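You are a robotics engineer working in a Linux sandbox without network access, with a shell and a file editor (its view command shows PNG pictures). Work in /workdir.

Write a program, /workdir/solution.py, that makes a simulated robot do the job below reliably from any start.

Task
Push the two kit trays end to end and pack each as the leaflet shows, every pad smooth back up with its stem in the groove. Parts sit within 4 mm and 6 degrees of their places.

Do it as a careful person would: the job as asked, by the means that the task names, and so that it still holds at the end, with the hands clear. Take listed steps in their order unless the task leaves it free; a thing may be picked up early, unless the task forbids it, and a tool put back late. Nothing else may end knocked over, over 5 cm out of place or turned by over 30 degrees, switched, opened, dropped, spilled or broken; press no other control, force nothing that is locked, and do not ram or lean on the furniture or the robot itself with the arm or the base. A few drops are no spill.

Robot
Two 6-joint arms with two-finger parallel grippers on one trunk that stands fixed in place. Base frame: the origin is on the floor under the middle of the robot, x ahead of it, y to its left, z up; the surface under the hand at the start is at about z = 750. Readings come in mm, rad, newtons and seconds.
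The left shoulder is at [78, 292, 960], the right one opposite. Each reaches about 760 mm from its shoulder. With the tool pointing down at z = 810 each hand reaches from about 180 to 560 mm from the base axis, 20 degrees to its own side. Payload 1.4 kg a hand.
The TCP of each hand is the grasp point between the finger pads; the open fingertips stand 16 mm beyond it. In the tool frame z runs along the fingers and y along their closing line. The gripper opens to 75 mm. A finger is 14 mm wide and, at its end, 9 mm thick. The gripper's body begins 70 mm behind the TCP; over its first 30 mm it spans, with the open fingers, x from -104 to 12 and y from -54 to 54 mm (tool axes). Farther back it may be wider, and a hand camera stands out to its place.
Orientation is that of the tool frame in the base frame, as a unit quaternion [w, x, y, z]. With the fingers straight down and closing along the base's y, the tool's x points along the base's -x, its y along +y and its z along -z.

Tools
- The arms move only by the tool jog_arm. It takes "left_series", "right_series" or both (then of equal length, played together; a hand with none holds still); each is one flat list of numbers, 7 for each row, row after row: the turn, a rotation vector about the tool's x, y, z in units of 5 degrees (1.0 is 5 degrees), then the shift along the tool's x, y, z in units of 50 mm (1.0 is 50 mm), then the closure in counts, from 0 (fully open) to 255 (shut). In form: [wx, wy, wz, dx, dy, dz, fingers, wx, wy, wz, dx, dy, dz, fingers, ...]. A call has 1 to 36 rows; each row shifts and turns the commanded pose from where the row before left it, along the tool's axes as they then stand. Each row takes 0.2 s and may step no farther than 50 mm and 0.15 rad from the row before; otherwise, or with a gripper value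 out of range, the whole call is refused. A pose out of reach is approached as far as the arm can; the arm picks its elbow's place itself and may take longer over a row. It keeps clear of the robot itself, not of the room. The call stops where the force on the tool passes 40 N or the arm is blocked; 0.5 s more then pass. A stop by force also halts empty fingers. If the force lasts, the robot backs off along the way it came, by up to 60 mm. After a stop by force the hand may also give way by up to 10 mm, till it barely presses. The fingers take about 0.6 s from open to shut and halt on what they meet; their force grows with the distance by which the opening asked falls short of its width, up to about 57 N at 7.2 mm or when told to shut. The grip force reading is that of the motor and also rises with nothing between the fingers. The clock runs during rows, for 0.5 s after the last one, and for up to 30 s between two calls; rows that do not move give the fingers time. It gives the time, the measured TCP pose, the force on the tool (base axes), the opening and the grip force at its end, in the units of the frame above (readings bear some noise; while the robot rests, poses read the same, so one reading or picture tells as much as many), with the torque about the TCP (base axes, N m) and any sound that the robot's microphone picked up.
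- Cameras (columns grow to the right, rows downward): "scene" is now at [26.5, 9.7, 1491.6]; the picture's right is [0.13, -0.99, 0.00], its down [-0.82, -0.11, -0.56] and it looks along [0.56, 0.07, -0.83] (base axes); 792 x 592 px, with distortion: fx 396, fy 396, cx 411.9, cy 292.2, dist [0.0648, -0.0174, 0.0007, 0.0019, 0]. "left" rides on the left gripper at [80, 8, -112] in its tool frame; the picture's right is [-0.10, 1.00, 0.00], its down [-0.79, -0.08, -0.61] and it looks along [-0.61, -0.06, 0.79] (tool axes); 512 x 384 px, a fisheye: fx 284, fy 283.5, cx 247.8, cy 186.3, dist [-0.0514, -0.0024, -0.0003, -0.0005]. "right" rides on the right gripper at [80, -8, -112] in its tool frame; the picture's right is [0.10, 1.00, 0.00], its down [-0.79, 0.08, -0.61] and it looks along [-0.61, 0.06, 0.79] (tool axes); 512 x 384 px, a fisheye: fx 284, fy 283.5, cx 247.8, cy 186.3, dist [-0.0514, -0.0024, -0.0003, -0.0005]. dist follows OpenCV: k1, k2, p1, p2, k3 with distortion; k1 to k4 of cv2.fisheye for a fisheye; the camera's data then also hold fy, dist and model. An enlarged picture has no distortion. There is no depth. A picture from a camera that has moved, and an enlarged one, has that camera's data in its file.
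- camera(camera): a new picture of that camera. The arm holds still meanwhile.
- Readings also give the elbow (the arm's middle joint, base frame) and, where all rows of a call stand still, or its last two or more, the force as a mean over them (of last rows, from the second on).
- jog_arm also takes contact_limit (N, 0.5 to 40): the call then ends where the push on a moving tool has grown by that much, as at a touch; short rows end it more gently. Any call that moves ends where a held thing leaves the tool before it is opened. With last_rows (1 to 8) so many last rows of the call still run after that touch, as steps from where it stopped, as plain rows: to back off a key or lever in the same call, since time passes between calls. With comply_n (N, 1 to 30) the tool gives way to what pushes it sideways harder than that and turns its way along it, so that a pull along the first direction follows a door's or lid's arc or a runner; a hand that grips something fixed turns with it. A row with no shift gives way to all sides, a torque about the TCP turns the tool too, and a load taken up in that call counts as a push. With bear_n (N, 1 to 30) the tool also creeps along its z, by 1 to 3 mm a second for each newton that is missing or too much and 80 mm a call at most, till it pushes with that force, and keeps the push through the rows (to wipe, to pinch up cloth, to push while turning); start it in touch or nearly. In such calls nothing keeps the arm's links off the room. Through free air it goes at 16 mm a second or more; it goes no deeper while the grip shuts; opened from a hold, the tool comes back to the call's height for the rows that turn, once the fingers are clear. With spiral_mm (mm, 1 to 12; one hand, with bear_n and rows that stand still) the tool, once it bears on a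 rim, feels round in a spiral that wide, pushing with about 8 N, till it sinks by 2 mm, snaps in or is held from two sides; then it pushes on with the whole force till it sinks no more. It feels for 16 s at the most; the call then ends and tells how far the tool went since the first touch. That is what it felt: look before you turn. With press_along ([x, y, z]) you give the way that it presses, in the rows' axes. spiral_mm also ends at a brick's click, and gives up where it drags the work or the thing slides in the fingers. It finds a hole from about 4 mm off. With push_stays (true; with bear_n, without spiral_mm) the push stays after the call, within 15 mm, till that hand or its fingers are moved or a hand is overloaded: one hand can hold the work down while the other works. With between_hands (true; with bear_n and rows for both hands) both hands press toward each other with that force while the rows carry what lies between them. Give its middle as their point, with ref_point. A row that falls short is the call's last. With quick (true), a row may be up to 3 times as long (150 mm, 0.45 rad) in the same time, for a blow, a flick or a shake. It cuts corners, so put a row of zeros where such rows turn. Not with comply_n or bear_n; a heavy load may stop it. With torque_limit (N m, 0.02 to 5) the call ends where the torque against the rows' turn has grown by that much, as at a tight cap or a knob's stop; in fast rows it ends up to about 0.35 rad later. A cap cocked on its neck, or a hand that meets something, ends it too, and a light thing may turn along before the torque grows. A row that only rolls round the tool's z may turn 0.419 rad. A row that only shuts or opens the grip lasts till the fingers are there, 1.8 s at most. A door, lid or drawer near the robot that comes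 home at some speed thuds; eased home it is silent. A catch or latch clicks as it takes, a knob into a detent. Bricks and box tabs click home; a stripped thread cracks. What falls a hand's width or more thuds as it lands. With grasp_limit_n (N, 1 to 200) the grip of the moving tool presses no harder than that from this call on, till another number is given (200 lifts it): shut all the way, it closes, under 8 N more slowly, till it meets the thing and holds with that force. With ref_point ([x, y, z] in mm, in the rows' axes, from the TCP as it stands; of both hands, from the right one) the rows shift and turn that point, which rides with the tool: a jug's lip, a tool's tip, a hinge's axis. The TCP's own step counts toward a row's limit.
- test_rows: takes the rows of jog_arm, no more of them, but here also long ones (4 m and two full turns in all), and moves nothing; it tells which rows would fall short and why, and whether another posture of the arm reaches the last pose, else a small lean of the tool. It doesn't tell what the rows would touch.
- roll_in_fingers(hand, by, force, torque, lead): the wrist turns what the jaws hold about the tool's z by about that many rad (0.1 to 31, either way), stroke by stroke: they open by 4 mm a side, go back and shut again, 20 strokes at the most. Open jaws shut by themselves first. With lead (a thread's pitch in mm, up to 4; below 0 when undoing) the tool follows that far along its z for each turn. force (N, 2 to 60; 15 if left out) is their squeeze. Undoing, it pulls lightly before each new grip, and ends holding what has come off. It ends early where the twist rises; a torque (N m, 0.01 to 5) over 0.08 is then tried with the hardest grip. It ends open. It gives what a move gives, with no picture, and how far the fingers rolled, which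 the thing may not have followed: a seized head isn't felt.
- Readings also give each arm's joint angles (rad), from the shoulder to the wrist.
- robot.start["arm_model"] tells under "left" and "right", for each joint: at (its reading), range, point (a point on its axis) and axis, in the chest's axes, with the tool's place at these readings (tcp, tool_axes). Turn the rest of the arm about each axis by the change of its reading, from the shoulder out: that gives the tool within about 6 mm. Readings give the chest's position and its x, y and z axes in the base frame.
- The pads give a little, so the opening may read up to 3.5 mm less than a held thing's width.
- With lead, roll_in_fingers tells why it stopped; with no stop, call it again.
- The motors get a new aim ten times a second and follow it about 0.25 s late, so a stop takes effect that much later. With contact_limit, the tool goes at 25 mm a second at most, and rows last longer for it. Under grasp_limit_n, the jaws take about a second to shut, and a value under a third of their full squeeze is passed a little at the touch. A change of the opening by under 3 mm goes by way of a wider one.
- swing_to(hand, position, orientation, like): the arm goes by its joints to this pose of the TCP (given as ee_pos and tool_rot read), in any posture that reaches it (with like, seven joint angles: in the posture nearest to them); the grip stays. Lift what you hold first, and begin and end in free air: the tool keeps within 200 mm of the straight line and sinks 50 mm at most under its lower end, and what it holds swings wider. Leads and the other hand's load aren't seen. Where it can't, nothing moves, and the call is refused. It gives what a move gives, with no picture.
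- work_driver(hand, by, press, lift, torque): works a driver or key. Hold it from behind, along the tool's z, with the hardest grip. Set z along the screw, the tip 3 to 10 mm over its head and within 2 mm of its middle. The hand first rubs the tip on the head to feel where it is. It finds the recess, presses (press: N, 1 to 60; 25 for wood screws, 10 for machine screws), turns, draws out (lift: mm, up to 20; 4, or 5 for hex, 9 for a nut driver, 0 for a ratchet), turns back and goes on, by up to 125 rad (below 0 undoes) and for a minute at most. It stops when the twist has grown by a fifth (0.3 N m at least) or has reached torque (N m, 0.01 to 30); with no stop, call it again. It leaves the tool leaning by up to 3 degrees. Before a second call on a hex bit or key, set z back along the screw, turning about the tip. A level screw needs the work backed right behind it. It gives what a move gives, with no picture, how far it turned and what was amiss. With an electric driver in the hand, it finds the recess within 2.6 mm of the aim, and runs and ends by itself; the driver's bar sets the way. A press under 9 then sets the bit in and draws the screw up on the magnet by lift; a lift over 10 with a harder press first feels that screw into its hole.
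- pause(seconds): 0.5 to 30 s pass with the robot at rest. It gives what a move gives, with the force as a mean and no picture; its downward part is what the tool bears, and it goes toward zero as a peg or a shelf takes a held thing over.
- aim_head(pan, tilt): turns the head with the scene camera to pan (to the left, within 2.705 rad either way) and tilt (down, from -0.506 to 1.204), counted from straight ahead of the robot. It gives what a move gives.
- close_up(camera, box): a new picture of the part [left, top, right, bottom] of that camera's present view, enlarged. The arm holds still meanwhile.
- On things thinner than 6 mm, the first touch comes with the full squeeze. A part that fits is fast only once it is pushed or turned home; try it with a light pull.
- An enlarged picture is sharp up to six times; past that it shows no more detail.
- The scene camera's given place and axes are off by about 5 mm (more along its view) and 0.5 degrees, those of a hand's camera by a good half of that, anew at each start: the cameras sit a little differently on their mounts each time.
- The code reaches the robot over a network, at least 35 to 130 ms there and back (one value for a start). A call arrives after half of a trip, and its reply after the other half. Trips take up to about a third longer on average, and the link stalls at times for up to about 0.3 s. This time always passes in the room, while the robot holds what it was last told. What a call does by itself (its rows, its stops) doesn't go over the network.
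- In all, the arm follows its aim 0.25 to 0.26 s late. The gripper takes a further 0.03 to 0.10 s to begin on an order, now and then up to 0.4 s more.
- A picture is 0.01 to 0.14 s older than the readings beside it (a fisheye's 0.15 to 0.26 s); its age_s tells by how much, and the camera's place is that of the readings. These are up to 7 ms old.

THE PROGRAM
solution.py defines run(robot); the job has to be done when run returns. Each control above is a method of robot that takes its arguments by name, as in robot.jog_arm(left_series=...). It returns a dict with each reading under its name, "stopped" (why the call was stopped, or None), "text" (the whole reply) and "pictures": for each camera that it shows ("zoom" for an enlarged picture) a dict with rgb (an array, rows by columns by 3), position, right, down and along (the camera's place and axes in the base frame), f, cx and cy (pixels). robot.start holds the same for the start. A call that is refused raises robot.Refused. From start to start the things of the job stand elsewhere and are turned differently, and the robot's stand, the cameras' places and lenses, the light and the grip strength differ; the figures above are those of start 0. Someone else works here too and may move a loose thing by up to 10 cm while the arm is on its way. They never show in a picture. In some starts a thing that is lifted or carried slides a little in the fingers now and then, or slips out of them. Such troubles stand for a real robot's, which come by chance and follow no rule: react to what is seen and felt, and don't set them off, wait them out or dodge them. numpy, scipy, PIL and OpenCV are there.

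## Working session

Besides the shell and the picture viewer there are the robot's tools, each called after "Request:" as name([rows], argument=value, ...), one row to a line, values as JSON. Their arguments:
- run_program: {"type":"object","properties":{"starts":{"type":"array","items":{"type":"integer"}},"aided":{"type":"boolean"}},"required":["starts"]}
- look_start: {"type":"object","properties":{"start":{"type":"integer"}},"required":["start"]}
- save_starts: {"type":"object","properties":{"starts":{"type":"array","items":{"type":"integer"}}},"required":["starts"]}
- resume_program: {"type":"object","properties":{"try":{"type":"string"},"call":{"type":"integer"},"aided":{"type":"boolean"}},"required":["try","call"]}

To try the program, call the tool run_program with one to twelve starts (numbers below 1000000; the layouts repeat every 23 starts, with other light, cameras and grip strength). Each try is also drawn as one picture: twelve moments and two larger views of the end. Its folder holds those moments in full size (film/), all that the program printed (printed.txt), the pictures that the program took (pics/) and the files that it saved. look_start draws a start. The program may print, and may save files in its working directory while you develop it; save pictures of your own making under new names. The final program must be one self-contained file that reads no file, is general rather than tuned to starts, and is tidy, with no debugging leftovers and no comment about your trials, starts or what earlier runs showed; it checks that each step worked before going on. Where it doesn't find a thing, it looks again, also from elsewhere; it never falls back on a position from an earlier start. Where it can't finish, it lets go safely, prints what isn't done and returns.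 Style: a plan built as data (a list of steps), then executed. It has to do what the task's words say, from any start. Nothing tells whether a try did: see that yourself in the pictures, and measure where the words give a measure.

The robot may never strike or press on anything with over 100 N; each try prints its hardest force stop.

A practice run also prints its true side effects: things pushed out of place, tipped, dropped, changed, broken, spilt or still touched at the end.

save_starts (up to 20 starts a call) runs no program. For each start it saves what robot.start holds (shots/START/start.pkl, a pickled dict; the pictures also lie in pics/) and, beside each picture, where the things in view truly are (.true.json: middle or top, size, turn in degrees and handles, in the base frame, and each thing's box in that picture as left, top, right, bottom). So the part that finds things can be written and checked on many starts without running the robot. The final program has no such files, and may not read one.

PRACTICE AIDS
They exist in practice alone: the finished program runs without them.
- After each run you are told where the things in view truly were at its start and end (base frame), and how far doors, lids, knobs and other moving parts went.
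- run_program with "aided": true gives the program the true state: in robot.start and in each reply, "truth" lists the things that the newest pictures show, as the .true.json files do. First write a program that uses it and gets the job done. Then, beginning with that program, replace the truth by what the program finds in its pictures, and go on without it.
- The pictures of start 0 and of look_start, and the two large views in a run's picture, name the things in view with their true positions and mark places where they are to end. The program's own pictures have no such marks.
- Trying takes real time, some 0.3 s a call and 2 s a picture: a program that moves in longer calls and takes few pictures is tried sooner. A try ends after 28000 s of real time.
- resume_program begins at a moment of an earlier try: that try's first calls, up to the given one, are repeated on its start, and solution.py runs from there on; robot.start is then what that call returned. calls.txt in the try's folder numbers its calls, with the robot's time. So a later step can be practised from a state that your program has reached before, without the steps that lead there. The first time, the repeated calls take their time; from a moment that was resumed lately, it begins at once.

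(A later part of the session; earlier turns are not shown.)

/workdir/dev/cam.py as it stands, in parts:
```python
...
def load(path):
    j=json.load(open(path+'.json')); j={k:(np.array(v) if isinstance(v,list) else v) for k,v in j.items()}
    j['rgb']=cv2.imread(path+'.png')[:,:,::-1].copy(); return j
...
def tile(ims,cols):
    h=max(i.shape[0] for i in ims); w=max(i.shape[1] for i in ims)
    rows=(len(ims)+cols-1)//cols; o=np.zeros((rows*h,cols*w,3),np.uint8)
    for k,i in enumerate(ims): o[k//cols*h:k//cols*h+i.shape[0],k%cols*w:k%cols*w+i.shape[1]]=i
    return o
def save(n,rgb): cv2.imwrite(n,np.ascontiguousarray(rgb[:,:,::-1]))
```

```bash
cd /workdir; cat > dev/lib0.py <<'EOF'
import numpy as np, cv2, pickle, math
from scipy.spatial.transform import Rotation as Rot
def q2R(q): return Rot.from_quat([q[1],q[2],q[3],q[0]]).as_matrix()
DOWN=np.array([[-1.,0,0],[0,1,0],[0,0,-1]])
def Rz(a): return Rot.from_euler('z',a,degrees=True).as_matrix()
def Ry(a): return Rot.from_euler('y',a,degrees=True).as_matrix()
def Rx(a): return Rot.from_euler('x',a,degrees=True).as_matrix()
def rodr(a,t):
    K=np.array([[0,-a[2],a[1]],[a[2],0,-a[0]],[-a[1],a[0],0]]); return np.eye(3)+math.sin(t)*K+(1-math.cos(t))*K@K
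class Kin:
    J=[0,1,3,4,5,6]
    def __init__(s,start,side):
        m=start['arm_model'][side]; J=s.J
        s.at=np.array(m['at'])[J]; s.rng=np.array(m['range'])[J]
        s.pt=np.array(m['point'])[J]+start['chest position']; s.ax=np.array(m['axis'])[J]; s.ax/=np.linalg.norm(s.ax,axis=1)[:,None]
        s.tcp=np.array(m['tcp'])+start['chest position']; u,_,vt=np.linalg.svd(np.array(m['tool_axes']).T); s.R=u@vt
    def fk(s,q,full=False):
        R=np.eye(3);t=np.zeros(3);P=[];A=[]
        for i in range(6):
            P.append(R@s.pt[i]+t);A.append(R@s.ax[i])
            Q=rodr(s.ax[i],q[i]-s.at[i]); t=t+R@(s.pt[i]-Q@s.pt[i]); R=R@Q
        return (R@s.tcp+t,R@s.R,np.array(P),np.array(A)) if full else (R@s.tcp+t,R@s.R)
    def ik(s,p,R,q=None,margin=0.03):
        q=s.at.copy() if q is None else np.array(q,float)
        for it in range(80):
            pp,RR,P,A=s.fk(q,True)
            e=np.r_[p-pp,200*Rot.from_matrix(R@RR.T).as_rotvec()]
            if np.linalg.norm(e)<0.05: break
            Jm=np.r_[np.cross(A,pp-P).T,200*A.T]
            d=np.linalg.solve(Jm.T@Jm+30*np.eye(6),Jm.T@e); d*=min(1,0.4/np.abs(d).max())
            q=np.clip(q+d,s.rng[:,0]+margin,s.rng[:,1]-margin)
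        return q,np.linalg.norm(e)
def axes(p):
    A=np.array([p['right'],p['down'],p['along']],float).T
    u,_,vt=np.linalg.svd(A); return u@vt
def pix(p,C):
    C=np.atleast_2d(C); x=C[:,0]/C[:,2]; y=C[:,1]/C[:,2]
    m=p.get('model'); fy=p.get('fy',p['f'])
    if m=='fisheye':
        r=np.hypot(C[:,0],C[:,1])+1e-12; t=np.arctan2(r,C[:,2]); k=p['dist']
        td=t*(1+k[0]*t**2+k[1]*t**4+k[2]*t**6+k[3]*t**8); x=C[:,0]/r*td; y=C[:,1]/r*td
    elif m=='radial':
        k1,k2,p1,p2,k3=p['dist']; r2=x*x+y*y; g=1+k1*r2+k2*r2**2+k3*r2**3
        x,y=x*g+2*p1*x*y+p2*(r2+2*x*x), y*g+p1*(r2+2*y*y)+2*p2*x*y
    return np.c_[p['f']*x+p['cx'],fy*y+p['cy']]
def proj(p,P): return pix(p,(np.atleast_2d(P)-p['position'])@axes(p))
class Log:
    def __init__(s,robot): s.r=robot; s.log=[('start',{},robot.start)]; s.start=robot.start; s.Refused=robot.Refused
    def __getattr__(s,n):
        def f(**k):
            r=getattr(s.r,n)(**k); s.log.append((n,k,{a:(b if a!='pictures' else {c:{x:y for x,y in p.items() if x!='rgb'} for c,p in b.items()}) for a,b in r.items()})); return r
        return f
    def dump(s): pickle.dump(s.log[1:],open('log.pkl','wb')); pickle.dump({k:v for k,v in s.start.items() if k!='pictures'},open('start.pkl','wb'))
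class Arm:
    def __init__(s,robot,side):
        s.r=robot; s.side=side; s.k=Kin(robot.start,side); s.g=0; s.read(robot.start); s.cp,s.cR=s.p,s.R
        pic=robot.start['pictures'][side]; s.camR=s.R.T@axes(pic); s.camp=s.R.T@(pic['position']-s.p); s.lens={k:v for k,v in pic.items() if k!='rgb'}
    def read(s,r):
        s.p=np.array(r[s.side+'_ee_pos']); s.R=q2R(r[s.side+'_tool_rot']); s.q=np.array(r[s.side+'_joint angles'])[Kin.J]; s.last=r
    def play(s,poses,fromcmd=False,**kw):
        p,R=(s.cp,s.cR) if fromcmd else (s.p,s.R); rows=[]
        for p1,R1 in poses:
            rv=Rot.from_matrix(R.T@R1).as_rotvec(); d=p1-p
            n=max(1,int(math.ceil(max(np.linalg.norm(d)/kw.get('step',45),np.linalg.norm(rv)/0.14))))
            for i in range(n):
                rows.append([float(x) for x in list(rv/n/math.radians(5))+list(R.T@d/n/50)+[s.g]]); R=R@Rot.from_rotvec(rv/n).as_matrix()
            p=p1
        kw.pop('step',0)
        for i in range(0,len(rows),36):
            r=s.r.jog_arm(**{s.side+'_series':sum(rows[i:i+36],[])},**kw); s.read(r)
            if r['stopped']: print('STOPPED',r['stopped']); break
        s.cp,s.cR=p,R
        return r
    def goq(s,q):
        n=max(1,int(np.abs(q-s.q).max()/0.1)+1); return s.play([s.k.fk(s.q+(q-s.q)*(i+1)/n) for i in range(n)])
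    def go(s,p,R,**kw): return s.play([(np.array(p,float),R)],**kw)
    def campic(s,p=None,R=None):
        p=s.p if p is None else p; R=s.R if R is None else R; A=R@s.camR
        return dict(s.lens,position=p+R@s.camp,right=A[:,0],down=A[:,1],along=A[:,2])
    def zoom(s,P,pad=10,minw=0):
        uv=proj(s.campic(),P); a=uv.min(0)-pad; b=uv.max(0)+pad
        a=np.clip(a,0,[511,383]); b=np.clip(b,0,[511,383])
        return s.r.close_up(camera=s.side,box=[int(a[0]),int(a[1]),int(b[0]),int(b[1])])
EOF
cat > dev/planviews.py <<'EOF'
import sys; sys.path.insert(0,'/workdir/dev')
from lib0 import *
class Fake:
    def __init__(s,n): s.start=pickle.load(open(f'/workdir/shots/{n}/start.pkl','rb'))
HAND=np.array([[0,45,16],[0,-45,16],[-104,54,-70],[-104,-54,-70],[12,54,-70],[12,-54,-70],[100,30,-112],[100,-30,-112],[70,0,-90]])
def views(n,side,P,dmin,dmax,zmin,N,xmax,vmax=150,seed=0,rng_y=(-700,300)):
    a=Arm(Fake(n),side); rs=np.random.RandomState(seed); c=P.mean(0); out=[]
    for i in range(60000):
        d=rs.randn(3); d[2]=abs(d[2])+.5; d/=np.linalg.norm(d); cam=c+d*rs.uniform(dmin,dmax)
        z=-d; x=np.cross(z,rs.randn(3)); x/=np.linalg.norm(x); A=np.c_[x,np.cross(z,x),z]@Rx(-rs.uniform(15,24))
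        R=A@a.camR.T; p=cam-R@a.camp; H=p+HAND@R.T
        if H[:,2].min()<zmin or H[:,0].max()>xmax or R[2,2]>0.1: continue
        uv=proj(a.campic(p,R),P)
        if uv[:,1].min()<3 or uv[:,1].max()>vmax or uv[:,0].min()<40 or uv[:,0].max()>470: continue
        w=p+R@[-44,0,-166]
        if np.linalg.norm(w-a.k.pt[1])>580: continue
        sg=1 if side=='right' else -1
        q,e=a.k.ik(p,R,[sg*np.arctan2(w[1]-a.k.pt[0][1],w[0]-60),.3,1.5,1,1.57,0],0.1)
        if e<1 and q[2]>0.5: out.append((d,q))
        if len(out)>250: break
    print(len(out)); D=np.array([o[0] for o in out]); sel=[int(np.argmax(D[:,2]))]
    while len(sel)<N: sel.append(int(np.argmin((D@D[sel].T).max(1))))
    return [out[i] for i in sel]
if __name__=='__main__':
    np.set_printoptions(precision=2,suppress=True)
    c=np.array([360,-159,853]); P=c+np.array([[x,y,0] for x in(-74,74) for y in (-118,118)])@Rz(4).T
    V=views(15,'right',P,280,340,900,22,560,165)
    for d,q in V: print(d,q)
    pickle.dump(V,open('/workdir/dev/v15.pkl','wb'))
EOF
time python3 dev/planviews.py
```

```text
251
[-0.24 -0.01  0.97] [ 1.07 -0.42  2.06  1.26  2.01 -1.92]
[-0.01 -0.94  0.34] [-0.27  0.29  1.78  1.36  0.78 -1.83]
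[-0.9   0.34  0.26] [1.44 0.15 2.   1.41 2.47 1.94]
[-0.77 -0.51  0.38] [ 0.31 -1.24  2.62  0.86  1.44 -0.34]
[-0.33 -0.54  0.77] [-0.04  0.19  1.66  1.27  1.05 -0.21]
[-0.56  0.43  0.71] [ 1.59  0.26  2.08  1.4   2.49 -1.34]
[-0.71 -0.09  0.7 ] [ 0.55 -0.55  2.07  1.08  1.74  0.7 ]
[-0.94 -0.11  0.32] [ 1.19 -0.74  2.61  0.68  2.42  0.78]
[-0.41 -0.8   0.44] [-0.15 -0.39  2.34  0.84  0.89 -1.15]
[ 0.01 -0.74  0.68] [ 0.01  0.15  1.6   1.41  1.1  -1.46]
[-0.26  0.37  0.89] [ 1.22  0.07  1.97  1.3   2.19 -1.81]
[-0.63 -0.4   0.66] [ 0.12 -0.48  2.15  0.94  1.27 -0.04]
[-0.44 -0.24  0.87] [0.24 0.01 1.61 1.34 1.4  0.18]
[-0.53  0.13  0.84] [ 0.58 -0.06  1.59  1.42  1.73  0.99]
[-0.79  0.27  0.55] [ 1.   -0.18  2.04  1.11  2.24  1.34]
[-0.66 -0.71  0.24] [-0.52 -0.46  2.56  0.81  0.57 -0.95]
[-0.66  0.55  0.51] [1.03 0.21 1.71 1.39 2.21 1.79]
[-0.86  0.02  0.51] [ 0.92 -0.54  2.33  0.88  2.11  0.95]
[-0.52 -0.63  0.58] [ 0.15 -0.79  2.34  0.98  1.3  -0.96]
[-0.9  -0.34  0.26] [ 1.45 -1.03  2.69  1.06  2.44  0.75]
[-0.83 -0.23  0.5 ] [ 0.59 -0.84  2.45  0.84  1.75  0.43]
[-0.23 -0.92  0.33] [-0.35  0.12  1.99  1.22  0.67 -1.56]
real	0m31.561s
user	0m31.003s
sys	0m0.171s
```

```bash
cd /workdir; cat > dev/pv2.py <<'EOF'
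from planviews import *
def tour(n,side,V,home):
    a=Arm(Fake(n),side); left=[q for d,q in V]; q=home; out=[]
    def ok(q0,q1):
        for t in np.linspace(0,1,20):
            p,R=a.k.fk(q0+(q1-q0)*t); H=p+HAND@R.T
            if H[:,2].min()<885 or H[:,0].max()>590: return False
        return True
    while left:
        i=int(np.argmin([np.abs(x-q).max() for x in left])); x=left.pop(i)
        if ok(q,x): out.append((1,x))
        elif ok(home,x): out+=[(0,home),(1,x)]
        else: print('skip'); continue
        q=x
    return [(f,[round(float(v),3) for v in x]) for f,x in out]
res={}
for n,side,c,yaw in ((15,'right',[360,-159,853],4),(14,'left',[401,154,853],0)):
    P=np.array(c)+np.array([[x,y,0] for x in(-74,74) for y in (-118,118)])@Rz(yaw).T
    V=[v for v in views(n,side,P,280,340,900,24,560,165) if v[0][2]>0.5]
    res[n]=(side,c,yaw,tour(n,side,V,np.array([0.3,0,1.6,1.3,1.57,0])))
print(res); open('/workdir/dev/tours.txt','w').write(repr(res))
EOF
cd dev; python3 pv2.py; cd ..; cat dev/lib0.py > solution.py; echo "TOURS=$(cat dev/tours.txt)" >> solution.py; cat >> solution.py <<'EOF'
def run(robot):
    robot=Log(robot); s=robot.start
    A={h:Arm(robot,h) for h in('left','right')}
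    n=15 if abs(s['left_ee_pos'][0]-279.1)<2 else 14
    side,c,yaw,T=TOURS[n]
    A['left'].go([200,520,1020],DOWN); A['right'].go([200,-520,1020],DOWN)
    for i in range(3):
        r=robot.jog_arm(left_series=[0,0,0,0,0,0,0]); print(r['left_ee_pos'],r['left_tool_rot'])
    P=np.array(c)+np.array([[x,y,z] for x in(-74,74) for y in (-118,118) for z in (0,-70)])@Rz(yaw).T
    sc=s['pictures']['scene']
    def sz(P):
        uv=proj(sc,P); robot.close_up(camera='scene',box=[int(v) for v in np.r_[uv.min(0)-5,uv.max(0)+5]])
    robot.camera(camera='scene'); sz(P)
    a=A[side]; a.goq(np.array([0.3,0,1.6,1.3,1.57,0]))
    for f,q in T:
        a.goq(np.array(q)); print(np.round(a.q-q,3))
        if f: robot.pause(seconds=0.5); a.zoom(P,pad=18)
    if n==15:
        a.goq(np.array([0.3,0,1.6,1.3,1.57,0]))
        L=np.array([666,44,1017.]); up=np.array([0.55,0,0.83])
        R=Rz(20)@Ry(-55)@DOWN
        a.go([420,-60,1130],R); robot.pause(seconds=.5); robot.camera(camera='right')
        for u,v in ((-140,-110),(0,-110),(-140,-15),(0,-15),(140,-15),(140,-110),(-140,75)):
            a.zoom(np.array([L+up*(v+dv)+[0,u+du,0] for du in(-65,65) for dv in (-40,40)]),pad=0)
    robot.dump()
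EOF
```

```text
251
251
{15: ('right', [360, -159, 853], 4, [(1, [0.239, 0.007, 1.612, 1.342, 1.401, 0.181]), (1, [-0.043, 0.189, 1.659, 1.269, 1.05, -0.208]), (1, [0.122, -0.481, 2.149, 0.941, 1.267, -0.039]), (1, [0.551, -0.545, 2.071, 1.08, 1.738, 0.697]), (1, [0.919, -0.54, 2.331, 0.877, 2.111, 0.951]), (1, [1.002, -0.178, 2.04, 1.105, 2.235, 1.344]), (1, [1.031, 0.207, 1.71, 1.389, 2.213, 1.794]), (1, [0.584, -0.057, 1.594, 1.417, 1.727, 0.995]), (1, [0.826, -0.079, 1.829, 1.186, 2.027, 0.809]), (1, [0.146, -0.787, 2.344, 0.977, 1.303, -0.961]), (1, [0.006, 0.148, 1.6, 1.407, 1.103, -1.463]), (1, [1.066, -0.418, 2.064, 1.255, 2.015, -1.92]), (1, [1.219, 0.07, 1.969, 1.296, 2.188, -1.811]), (1, [1.588, 0.262, 2.083, 1.404, 2.494, -1.341])]), 14: ('left', [401, 154, 853], 0, [(1, [0.333, -0.275, 1.901, 1.052, 1.512, 0.11]), (1, [0.057, -0.421, 2.157, 0.85, 1.193, -0.193]), (1, [-0.16, 0.131, 1.785, 1.052, 0.907, -0.115]), (1, [-0.014, 0.165, 1.446, 1.359, 1.174, 0.15]), (1, [0.238, 0.241, 1.363, 1.369, 1.448, 0.497]), (1, [0.528, 0.342, 1.271, 1.424, 1.776, 0.618]), (1, [0.546, -0.129, 1.76, 1.18, 1.747, 0.729]), (1, [0.843, -0.173, 1.874, 1.108, 2.12, 1.033]), (1, [0.92, 0.081, 1.772, 1.201, 2.208, 1.383]), (1, [0.565, -0.497, 2.306, 0.725, 1.801, 0.83]), (1, [-0.105, -0.067, 1.812, 1.21, 1.021, -1.585]), (1, [1.116, 0.237, 1.74, 1.373, 2.2, -1.915]), (1, [1.227, 0.015, 1.998, 1.194, 2.338, -1.754]), (1, [1.36, -0.031, 2.365, 0.895, 2.535, -1.765])])}
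```

Request:
run_program(starts=[15,14], aided=true)

```text
start 15: the program ran to its end; ended at 64 s after 61 calls; force stops 0; side effects: none; picture: runs/005_start15/film.png
truly, at the start (base frame, mm): kit post middle [518.0, 149.0, 804.0], turned 0.0 degrees; kit link arm middle [281.0, -416.0, 764.0], turned -81.0 degrees; kit charging pad middle [330.0, 424.0, 788.0], turned -83.0 degrees; kit screw pouch middle [484.0, -392.0, 771.0], turned -83.0 degrees; kit cable bundle middle [378.0, -405.0, 764.0], turned -85.0 degrees; kit tray middle [360.0, -159.0, 801.0], turned -86.0 degrees; kit post middle [518.0, -96.0, 804.0], turned 0.0 degrees; kit link arm middle [328.0, -410.0, 764.0], turned -84.0 degrees; kit charging pad middle [474.0, 436.0, 788.0], turned -88.0 degrees; kit screw pouch middle [534.0, -387.0, 771.0], turned -83.0 degrees; kit cable bundle middle [434.0, -398.0, 764.0], turned -82.0 degrees; kit tray middle [338.0, 180.0, 801.0], turned -90.0 degrees; small parts board middle [400.0, -402.0, 759.0], turned -83.0 degrees; post rest middle [508.0, 25.0, 775.0], turned -90.0 degrees; pad rest middle [402.0, 430.0, 767.0], turned -86.0 degrees; leaflet middle [666.0, 44.0, 1017.0], turned -90.0 degrees
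truly, at the end (base frame, mm): kit post middle [518.0, 149.0, 804.0], turned 0.0 degrees; kit link arm middle [281.0, -416.0, 764.0], turned -81.0 degrees; kit charging pad middle [330.0, 424.0, 788.0], turned -83.0 degrees; kit screw pouch middle [484.0, -392.0, 771.0], turned -83.0 degrees; kit cable bundle middle [378.0, -405.0, 764.0], turned -85.0 degrees; kit tray middle [360.0, -159.0, 801.0], turned -86.0 degrees; kit post middle [518.0, -96.0, 804.0], turned 0.0 degrees; kit link arm middle [328.0, -410.0, 764.0], turned -84.0 degrees; kit charging pad middle [474.0, 436.0, 788.0], turned -88.0 degrees; kit screw pouch middle [534.0, -387.0, 771.0], turned -83.0 degrees; kit cable bundle middle [434.0, -398.0, 764.0], turned -82.0 degrees; kit tray middle [338.0, 180.0, 801.0], turned -90.0 degrees; leaflet middle [666.0, 44.0, 1017.0], turned -90.0 degrees; pad rest middle [402.0, 430.0, 767.0], turned -86.0 degrees; post rest middle [508.0, 25.0, 775.0], turned -90.0 degrees
[197.7, 517.6, 1021.1] [-0.003, -0.003, 1.0, 0.004]
[197.7, 517.6, 1021.2] [-0.003, -0.003, 1.0, 0.004]
[197.7, 517.6, 1021.2] [-0.003, -0.004, 1.0, 0.004]
[ 0.009 -0.01  -0.01  -0.012  0.011  0.001]
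[ 0.001 -0.007  0.011  0.003  0.004  0.009]
[-0.01   0.013  0.001  0.001 -0.014 -0.005]
[-0.001 -0.003  0.02  -0.017 -0.003 -0.006]
[-0.001  0.002 -0.031  0.031  0.001  0.007]
[ 0.003 -0.005  0.028 -0.019  0.003  0.   ]
[-0.001 -0.003 -0.005  0.002  0.016 -0.002]
[ 0.011  0.017  0.003 -0.002 -0.001  0.019]
[-0.006 -0.005 -0.012  0.006 -0.006  0.001]
[ 0.004  0.003 -0.01   0.006  0.009 -0.001]
[ 0.006 -0.01   0.016 -0.012  0.011 -0.001]
[-0.028 -0.003 -0.011 -0.002 -0.025 -0.017]
[-0.001 -0.004  0.014 -0.008  0.006 -0.004]
[-0.003 -0.007 -0.011 -0.006 -0.002 -0.003]

start 14: the program ran to its end; ended at 56 s after 50 calls; force stops 0; side effects: none; picture: runs/005_start14/film.png
truly, at the start (base frame, mm): kit post middle [568.0, 99.0, 804.0], turned 0.0 degrees; kit link arm middle [341.0, -391.0, 764.0], turned -90.0 degrees; kit charging pad middle [367.0, 382.0, 788.0], turned -79.0 degrees; kit screw pouch middle [546.0, -399.0, 771.0], turned -92.0 degrees; kit cable bundle middle [439.0, -395.0, 764.0], turned -94.0 degrees; kit tray middle [397.0, -136.0, 801.0], turned -80.0 degrees; kit post middle [568.0, -146.0, 804.0], turned 0.0 degrees; kit link arm middle [389.0, -393.0, 764.0], turned -93.0 degrees; kit charging pad middle [511.0, 402.0, 788.0], turned -84.0 degrees; kit screw pouch middle [596.0, -401.0, 771.0], turned -92.0 degrees; kit cable bundle middle [495.0, -397.0, 764.0], turned -91.0 degrees; kit tray middle [401.0, 154.0, 801.0], turned 90.0 degrees; post rest middle [558.0, -25.0, 775.0], turned -90.0 degrees; pad rest middle [439.0, 392.0, 767.0], turned -82.0 degrees; small parts board middle [461.0, -396.0, 759.0], turned -92.0 degrees; leaflet middle [718.0, -10.0, 1017.0], turned -91.0 degrees
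truly, at the end (base frame, mm): kit post middle [568.0, 99.0, 804.0], turned 0.0 degrees; kit link arm middle [341.0, -391.0, 764.0], turned -90.0 degrees; kit charging pad middle [367.0, 382.0, 788.0], turned -79.0 degrees; kit screw pouch middle [546.0, -399.0, 771.0], turned -92.0 degrees; kit cable bundle middle [439.0, -395.0, 764.0], turned -94.0 degrees; kit tray middle [397.0, -136.0, 801.0], turned -80.0 degrees; kit post middle [568.0, -146.0, 804.0], turned 0.0 degrees; kit link arm middle [389.0, -393.0, 764.0], turned -93.0 degrees; kit charging pad middle [511.0, 402.0, 788.0], turned -84.0 degrees; kit screw pouch middle [596.0, -401.0, 771.0], turned -92.0 degrees; kit cable bundle middle [495.0, -397.0, 764.0], turned -91.0 degrees; kit tray middle [401.0, 154.0, 801.0], turned 90.0 degrees; post rest middle [558.0, -25.0, 775.0], turned -90.0 degrees; small parts board middle [461.0, -396.0, 759.0], turned -92.0 degrees; pad rest middle [439.0, 392.0, 767.0], turned -82.0 degrees
[195.8, 516.8, 1017.0] [-0.005, 0.001, 1.0, 0.0]
[195.8, 516.8, 1017.0] [-0.005, 0.001, 1.0, 0.001]
[195.6, 517.0, 1016.9] [-0.005, 0.001, 1.0, 0.001]
[ 0.002  0.003 -0.016 -0.008  0.015 -0.007]
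[ 0.016 -0.005  0.     0.005  0.011  0.027]
[ 0.003 -0.014  0.032 -0.031  0.001 -0.009]
[-0.012  0.003 -0.004  0.006 -0.019 -0.012]
[-0.002  0.005 -0.019  0.015 -0.006  0.   ]
[-0.004  0.009 -0.016  0.012  0.001 -0.002]
[ 0.002  0.019 -0.011  0.005  0.009 -0.005]
[ 0.003 -0.003  0.006 -0.005 -0.006  0.002]
[-0.002 -0.02   0.031 -0.018  0.    -0.004]
[ 0.027  0.017 -0.027  0.019  0.026  0.022]
[ 0.004 -0.01   0.024 -0.018  0.009  0.005]
[-0.009 -0.021  0.005 -0.005 -0.011 -0.003]
[-0.005  0.018 -0.017  0.    -0.006 -0.023]
[-0.004  0.001  0.003 -0.005  0.001 -0.008]
```

```bash
cd /workdir; ls runs/005_start15 runs/005_start15/pics | grep -v json| tr '\n' ' '; python3 -c "
import sys,glob; sys.path.insert(0,'dev')
from cam import *
F=sorted(glob.glob('runs/005_start15/pics/*zoom.png'))
ims=[load(f[:-4])['rgb'] for f in F]; print([i.shape for i in ims])
save('v/a.png',tile(ims[1:7],3)); save('v/b.png',tile(ims[7:15],3)); save('v/c.png',tile(ims[15:],3))
"
```

```text
runs/005_start15: calls.txt film film.png log.pkl pics printed.txt solution.py start.pkl  runs/005_start15/pics: 000_left.png 000_right.png 000_scene.png 007_scene.png 008_zoom.png 013_zoom.png 016_zoom.png 020_zoom.png 023_zoom.png 027_zoom.png 030_zoom.png 034_zoom.png 037_zoom.png 041_zoom.png 045_zoom.png 048_zoom.png 052_zoom.png 055_zoom.png 059_zoom.png 064_right.png 065_zoom.png 066_zoom.png 067_zoom.png 068_zoom.png 069_zoom.png 070_zoom.png 071_zoom.png [(588, 792, 3), (512, 512, 3), (512, 512, 3), (512, 512, 3), (512, 512, 3), (512, 512, 3), (512, 512, 3), (512, 512, 3), (512, 512, 3), (512, 512, 3), (512, 512, 3), (512, 512, 3), (512, 512, 3), (512, 512, 3), (512, 512, 3), (512, 512, 3), (512, 512, 3), (512, 512, 3), (512, 512, 3), (512, 512, 3), (512, 512, 3), (512, 512, 3)]
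```

View /workdir/v/a.png

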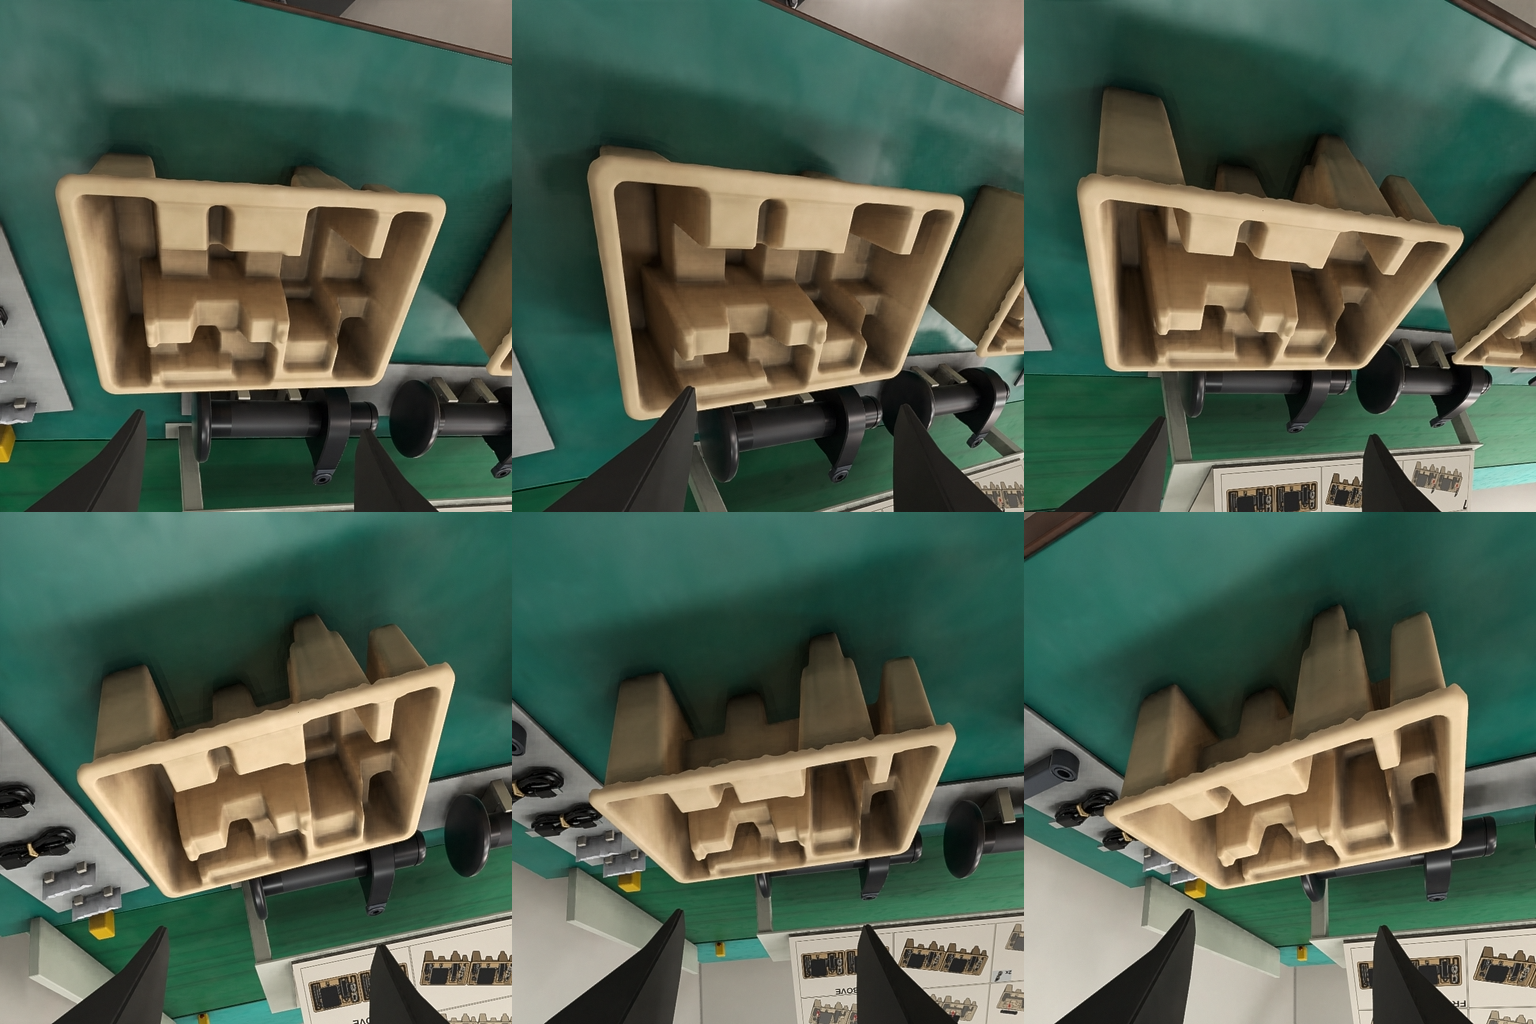

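View /workdir/v/c.png

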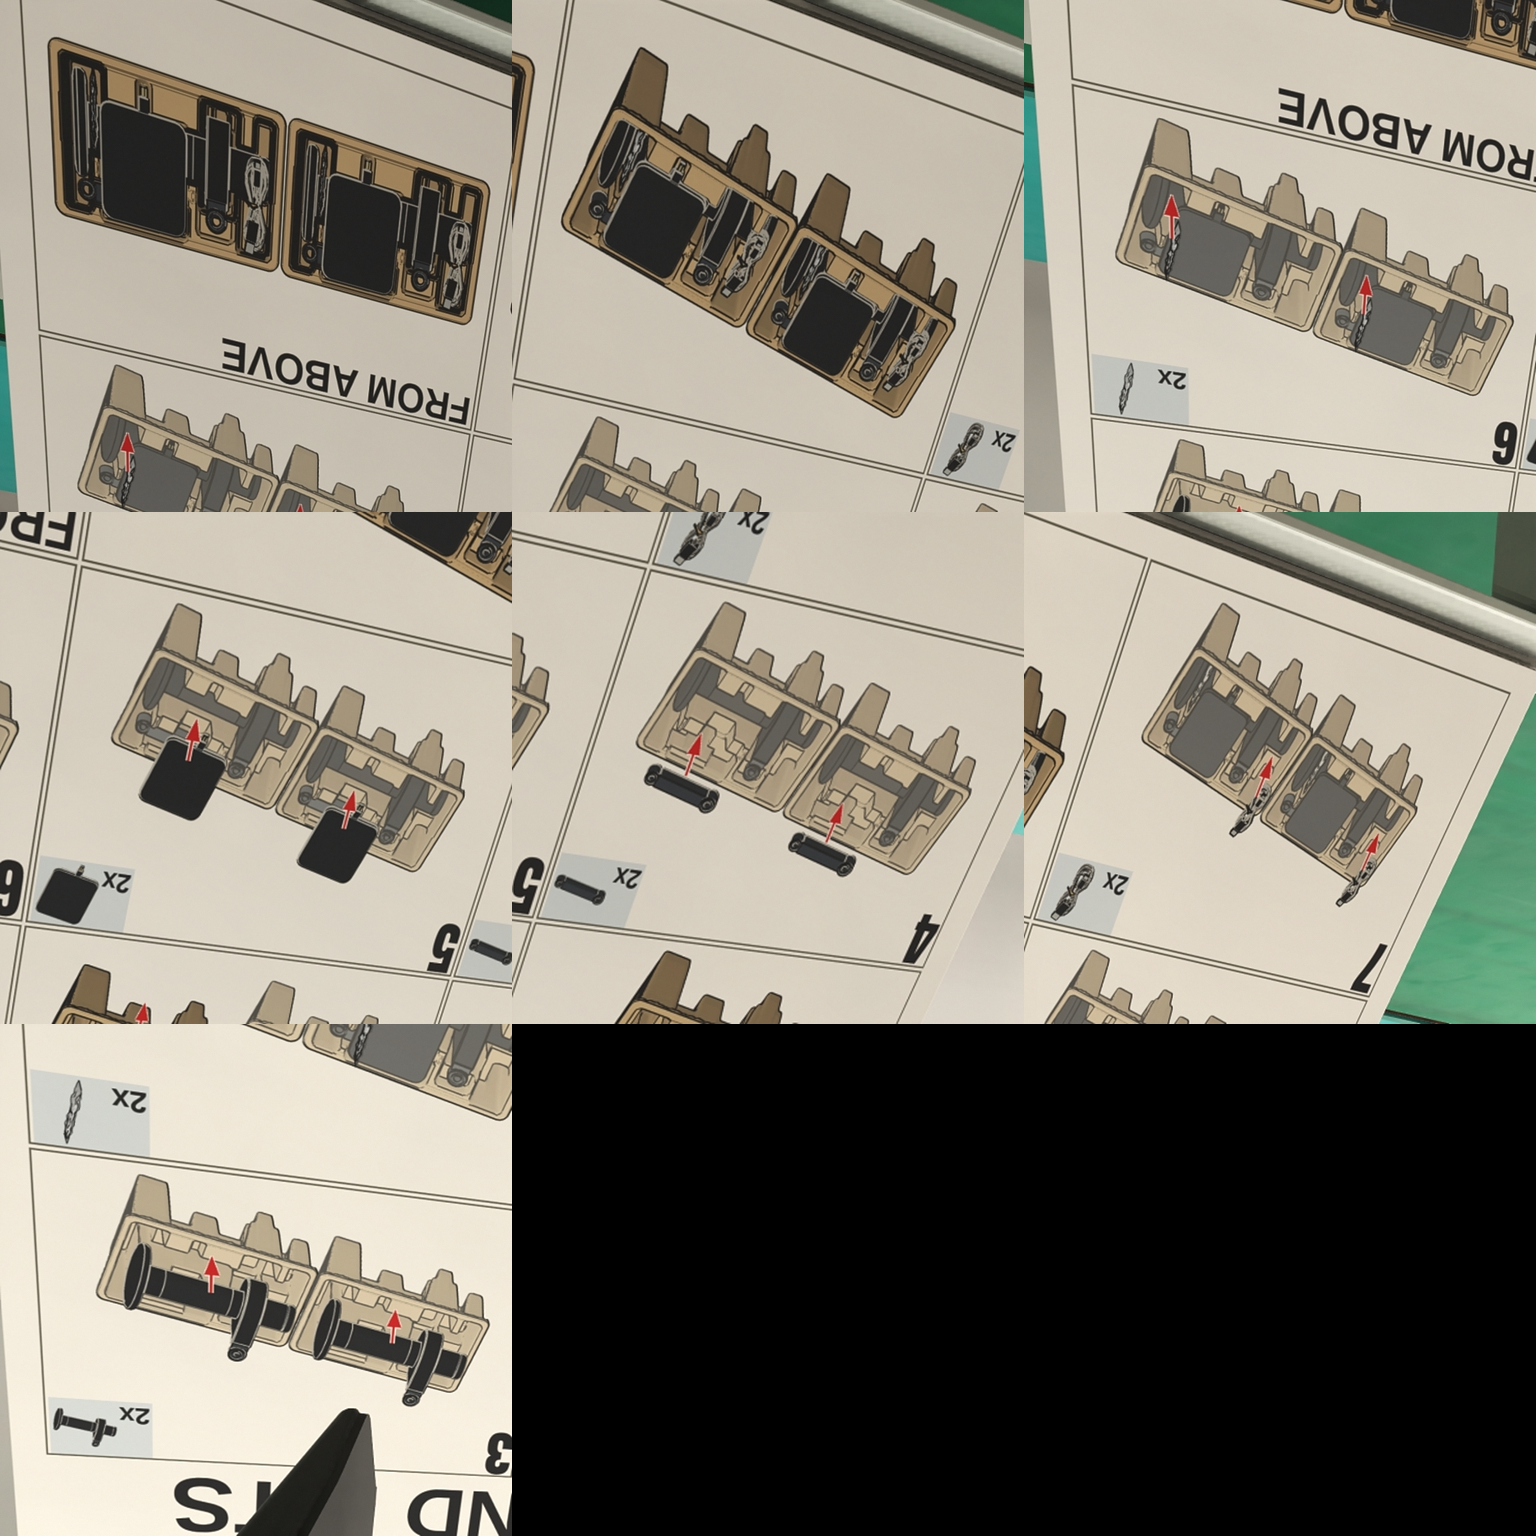

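```bash
cd /workdir; cat runs/005_start15/pics/065_zoom.json; echo; cat runs/005_start15/pics/064_right.json; cat dev/lib0.py > solution.py; cat >> solution.py <<'EOF'
def run(robot):
    robot=Log(robot); s=robot.start
    a=Arm(robot,'right')
    L=np.array([666,44,1017.]); up=np.array([0.55,0,0.83])
    robot.camera(camera='right')
    import json
    for z,uvs in ZZ:
        for uv in uvs:
            d=np.array(z['right'])*(uv[0]-z['cx'])/z['f']+np.array(z['down'])*(uv[1]-z['cy'])/z['f']+np.array(z['along'])
            c=proj(a.campic(),a.campic()['position']+d*300)[0]
            print(robot.close_up(camera='right',box=[int(c[0]-28),int(c[1]-28),int(c[0]+28),int(c[1]+28)])['text'])
EOF
python3 - <<'EOF'
import json
Z=[(json.load(open(f'/workdir/runs/005_start15/pics/0{n}_zoom.json')),uv) for n,uv in ((65,[(165,155),(385,220)]),(66,[(165,190),(335,300)]),(67,[(210,220),(390,290)]),(68,[(205,220)]),(69,[(225,205)]),(70,[(225,215)]))]
open('/workdir/solution.py','a').write('ZZ='+repr(Z)+'\n')
EOF
tail -15 runs/005_start15/calls.txt
```

```text
{"position": [293.5, -118.2, 1134.0], "right": [-0.3898, 0.9182, -0.0703], "down": [-0.0757, 0.0441, 0.9961], "along": [0.9177, 0.3937, 0.0523], "f": 929.8, "cx": 559.0, "cy": 946.1, "age_s": 0.229}
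{"position": [293.5, -118.2, 1133.9], "right": [-0.3898, 0.9182, -0.0703], "down": [-0.0757, 0.0442, 0.9961], "along": [0.9177, 0.3937, 0.0523], "f": 284.0, "cx": 247.8, "cy": 186.3, "fy": 283.5, "dist": [-0.0514, -0.0024, -0.0003, -0.0005], "model": "fisheye", "age_s": 0.259}47 51.9 s close_up
48 53.4 s jog_arm
49 54.5 s pause
50 54.5 s close_up
51 60.8 s jog_arm
52 62.5 s jog_arm
53 63.6 s pause
54 63.6 s camera
55 63.7 s close_up
56 63.8 s close_up
57 63.9 s close_up
58 63.9 s close_up
59 64.0 s close_up
60 64.1 s close_up
61 64.2 s close_up
```

Request:
resume_program(try="005_start15", call=54)

```text
start 15: the program crashed; ended at 64 s after 2 calls; force stops 0; side effects: none; picture: runs/006_start15/film.png
truly, at the start (base frame, mm): kit post middle [518.0, 149.0, 804.0], turned 0.0 degrees; kit link arm middle [281.0, -416.0, 764.0], turned -81.0 degrees; kit charging pad middle [330.0, 424.0, 788.0], turned -83.0 degrees; kit screw pouch middle [484.0, -392.0, 771.0], turned -83.0 degrees; kit cable bundle middle [378.0, -405.0, 764.0], turned -85.0 degrees; kit tray middle [360.0, -159.0, 801.0], turned -86.0 degrees; kit post middle [518.0, -96.0, 804.0], turned 0.0 degrees; kit link arm middle [328.0, -410.0, 764.0], turned -84.0 degrees; kit charging pad middle [474.0, 436.0, 788.0], turned -88.0 degrees; kit screw pouch middle [534.0, -387.0, 771.0], turned -83.0 degrees; kit cable bundle middle [434.0, -398.0, 764.0], turned -82.0 degrees; kit tray middle [338.0, 180.0, 801.0], turned -90.0 degrees; small parts board middle [400.0, -402.0, 759.0], turned -83.0 degrees; post rest middle [508.0, 25.0, 775.0], turned -90.0 degrees; pad rest middle [402.0, 430.0, 767.0], turned -86.0 degrees; leaflet middle [666.0, 44.0, 1017.0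], turned -90.0 degrees
truly, at the end (base frame, mm): kit post middle [518.0, 149.0, 804.0], turned 0.0 degrees; kit link arm middle [281.0, -416.0, 764.0], turned -81.0 degrees; kit charging pad middle [330.0, 424.0, 788.0], turned -83.0 degrees; kit screw pouch middle [484.0, -392.0, 771.0], turned -83.0 degrees; kit cable bundle middle [378.0, -405.0, 764.0], turned -85.0 degrees; kit tray middle [360.0, -159.0, 801.0], turned -86.0 degrees; kit post middle [518.0, -96.0, 804.0], turned 0.0 degrees; kit link arm middle [328.0, -410.0, 764.0], turned -84.0 degrees; kit charging pad middle [474.0, 436.0, 788.0], turned -88.0 degrees; kit screw pouch middle [534.0, -387.0, 771.0], turned -83.0 degrees; kit cable bundle middle [434.0, -398.0, 764.0], turned -82.0 degrees; kit tray middle [338.0, 180.0, 801.0], turned -90.0 degrees; leaflet middle [666.0, 44.0, 1017.0], turned -90.0 degrees; pad rest middle [402.0, 430.0, 767.0], turned -86.0 degrees; post rest middle [508.0, 25.0, 775.0], turned -90.0 degrees
Traceback (most recent call last):
  File "solution.py", line 94, in run
    print(robot.close_up(camera='right',box=[int(c[0]-28),int(c[1]-28),int(c[0]+28),int(c[1]+28)])['text'])
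          ~~~~~~~~~~~~~~^^^^^^^^^^^^^^^^^^^^^^^^^^^^^^^^^^^^^^^^^^^^^^^^^^^^^^^^^^^^^^^^^^^^^^^^^^
  File "solution.py", line 51, in f
    r=getattr(s.r,n)(**k); s.log.append((n,k,{a:(b if a!='pictures' else {c:{x:y for x,y in p.items() if x!='rgb'} for c,p in b.items()}) for a,b in r.items()})); return r
Refused: -29 is not a number from 0 to 384
```

```bash
cd /workdir; python3 - <<'EOF'
s=open('solution.py').read()
s=s.replace("    robot.camera(camera='right')\n","    a.go(a.p,Rz(20)@Ry(10)@Rz(-20)@a.R); robot.pause(seconds=1); a.read(robot.camera(camera='right')) if 0 else 0\n    a.read(robot.pause(seconds=.5)); robot.camera(camera='right')\n")
s=s.replace("c=proj(a.campic(),a.campic()['position']+d*300)[0]","P=np.array(z['position']); n=np.array([.83,0,-.55]); P=P+d*((L-P)@n)/(d@n); c=np.clip(proj(a.campic(),P)[0],29,[480,350])")
s=s.replace("-28","-33").replace("+28","+33").replace(",29,",",34,")
open('solution.py','w').write(s)
EOF
```

```text
(no output)
```

Request:
resume_program(try="005_start15", call=54)

```text
start 15: the program ran to its end; ended at 68 s after 13 calls; force stops 0; side effects: none; picture: runs/007_start15/film.png
truly, at the start (base frame, mm): kit post middle [518.0, 149.0, 804.0], turned 0.0 degrees; kit link arm middle [281.0, -416.0, 764.0], turned -81.0 degrees; kit charging pad middle [330.0, 424.0, 788.0], turned -83.0 degrees; kit screw pouch middle [484.0, -392.0, 771.0], turned -83.0 degrees; kit cable bundle middle [378.0, -405.0, 764.0], turned -85.0 degrees; kit tray middle [360.0, -159.0, 801.0], turned -86.0 degrees; kit post middle [518.0, -96.0, 804.0], turned 0.0 degrees; kit link arm middle [328.0, -410.0, 764.0], turned -84.0 degrees; kit charging pad middle [474.0, 436.0, 788.0], turned -88.0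 degrees; kit screw pouch middle [534.0, -387.0, 771.0], turned -83.0 degrees; kit cable bundle middle [434.0, -398.0, 764.0], turned -82.0 degrees; kit tray middle [338.0, 180.0, 801.0], turned -90.0 degrees; small parts board middle [400.0, -402.0, 759.0], turned -83.0 degrees; post rest middle [508.0, 25.0, 775.0], turned -90.0 degrees; pad rest middle [402.0, 430.0, 767.0], turned -86.0 degrees; leaflet middle [666.0, 44.0, 1017.0], turned -90.0 degrees
truly, at the end (base frame, mm): kit post middle [518.0, 149.0, 804.0], turned 0.0 degrees; kit link arm middle [281.0, -416.0, 764.0], turned -81.0 degrees; kit charging pad middle [330.0, 424.0, 788.0], turned -83.0 degrees; kit screw pouch middle [484.0, -392.0, 771.0], turned -83.0 degrees; kit cable bundle middle [378.0, -405.0, 764.0], turned -85.0 degrees; kit tray middle [360.0, -159.0, 801.0], turned -86.0 degrees; kit post middle [518.0, -96.0, 804.0], turned 0.0 degrees; kit link arm middle [328.0, -410.0, 764.0], turned -84.0 degrees; kit charging pad middle [474.0, 436.0, 788.0], turned -88.0 degrees; kit screw pouch middle [534.0, -387.0, 771.0], turned -83.0 degrees; kit cable bundle middle [434.0, -398.0, 764.0], turned -82.0 degrees; kit tray middle [338.0, 180.0, 801.0], turned -90.0 degrees; leaflet middle [666.0, 44.0, 1017.0], turned -90.0 degrees; pad rest middle [402.0, 430.0, 767.0], turned -86.0 degrees; post rest middle [508.0, 25.0, 775.0], turned -90.0 degrees
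4.27 times; it has an f, cx and cy of its own
4.85 times; it has an f, cx and cy of its own
5.36 times; it has an f, cx and cy of its own
5.55 times; it has an f, cx and cy of its own
5.38 times; it has an f, cx and cy of its own
6.14 times; it has an f, cx and cy of its own
6.73 times; it has an f, cx and cy of its own
6.44 times; it has an f, cx and cy of its own
5.04 times; it has an f, cx and cy of its own
```

```bash
cd /workdir; ls runs/007_start15/pics | grep png; python3 -c "
import sys,glob; sys.path.insert(0,'dev')
from cam import *
F=sorted(glob.glob('runs/007_start15/pics/*zoom.png'))
ims=[load(f[:-4])['rgb'][::-1,::-1] for f in F][-9:]; print([i.shape for i in ims])
save('v/a.png',tile(ims,3))
"
```

```text
066_right.png
070_right.png
071_zoom.png
072_zoom.png
073_zoom.png
074_zoom.png
075_zoom.png
076_zoom.png
077_zoom.png
078_zoom.png
079_zoom.png
[(512, 512, 3), (512, 512, 3), (512, 512, 3), (512, 512, 3), (512, 512, 3), (512, 512, 3), (512, 512, 3), (512, 512, 3), (512, 512, 3)]
```

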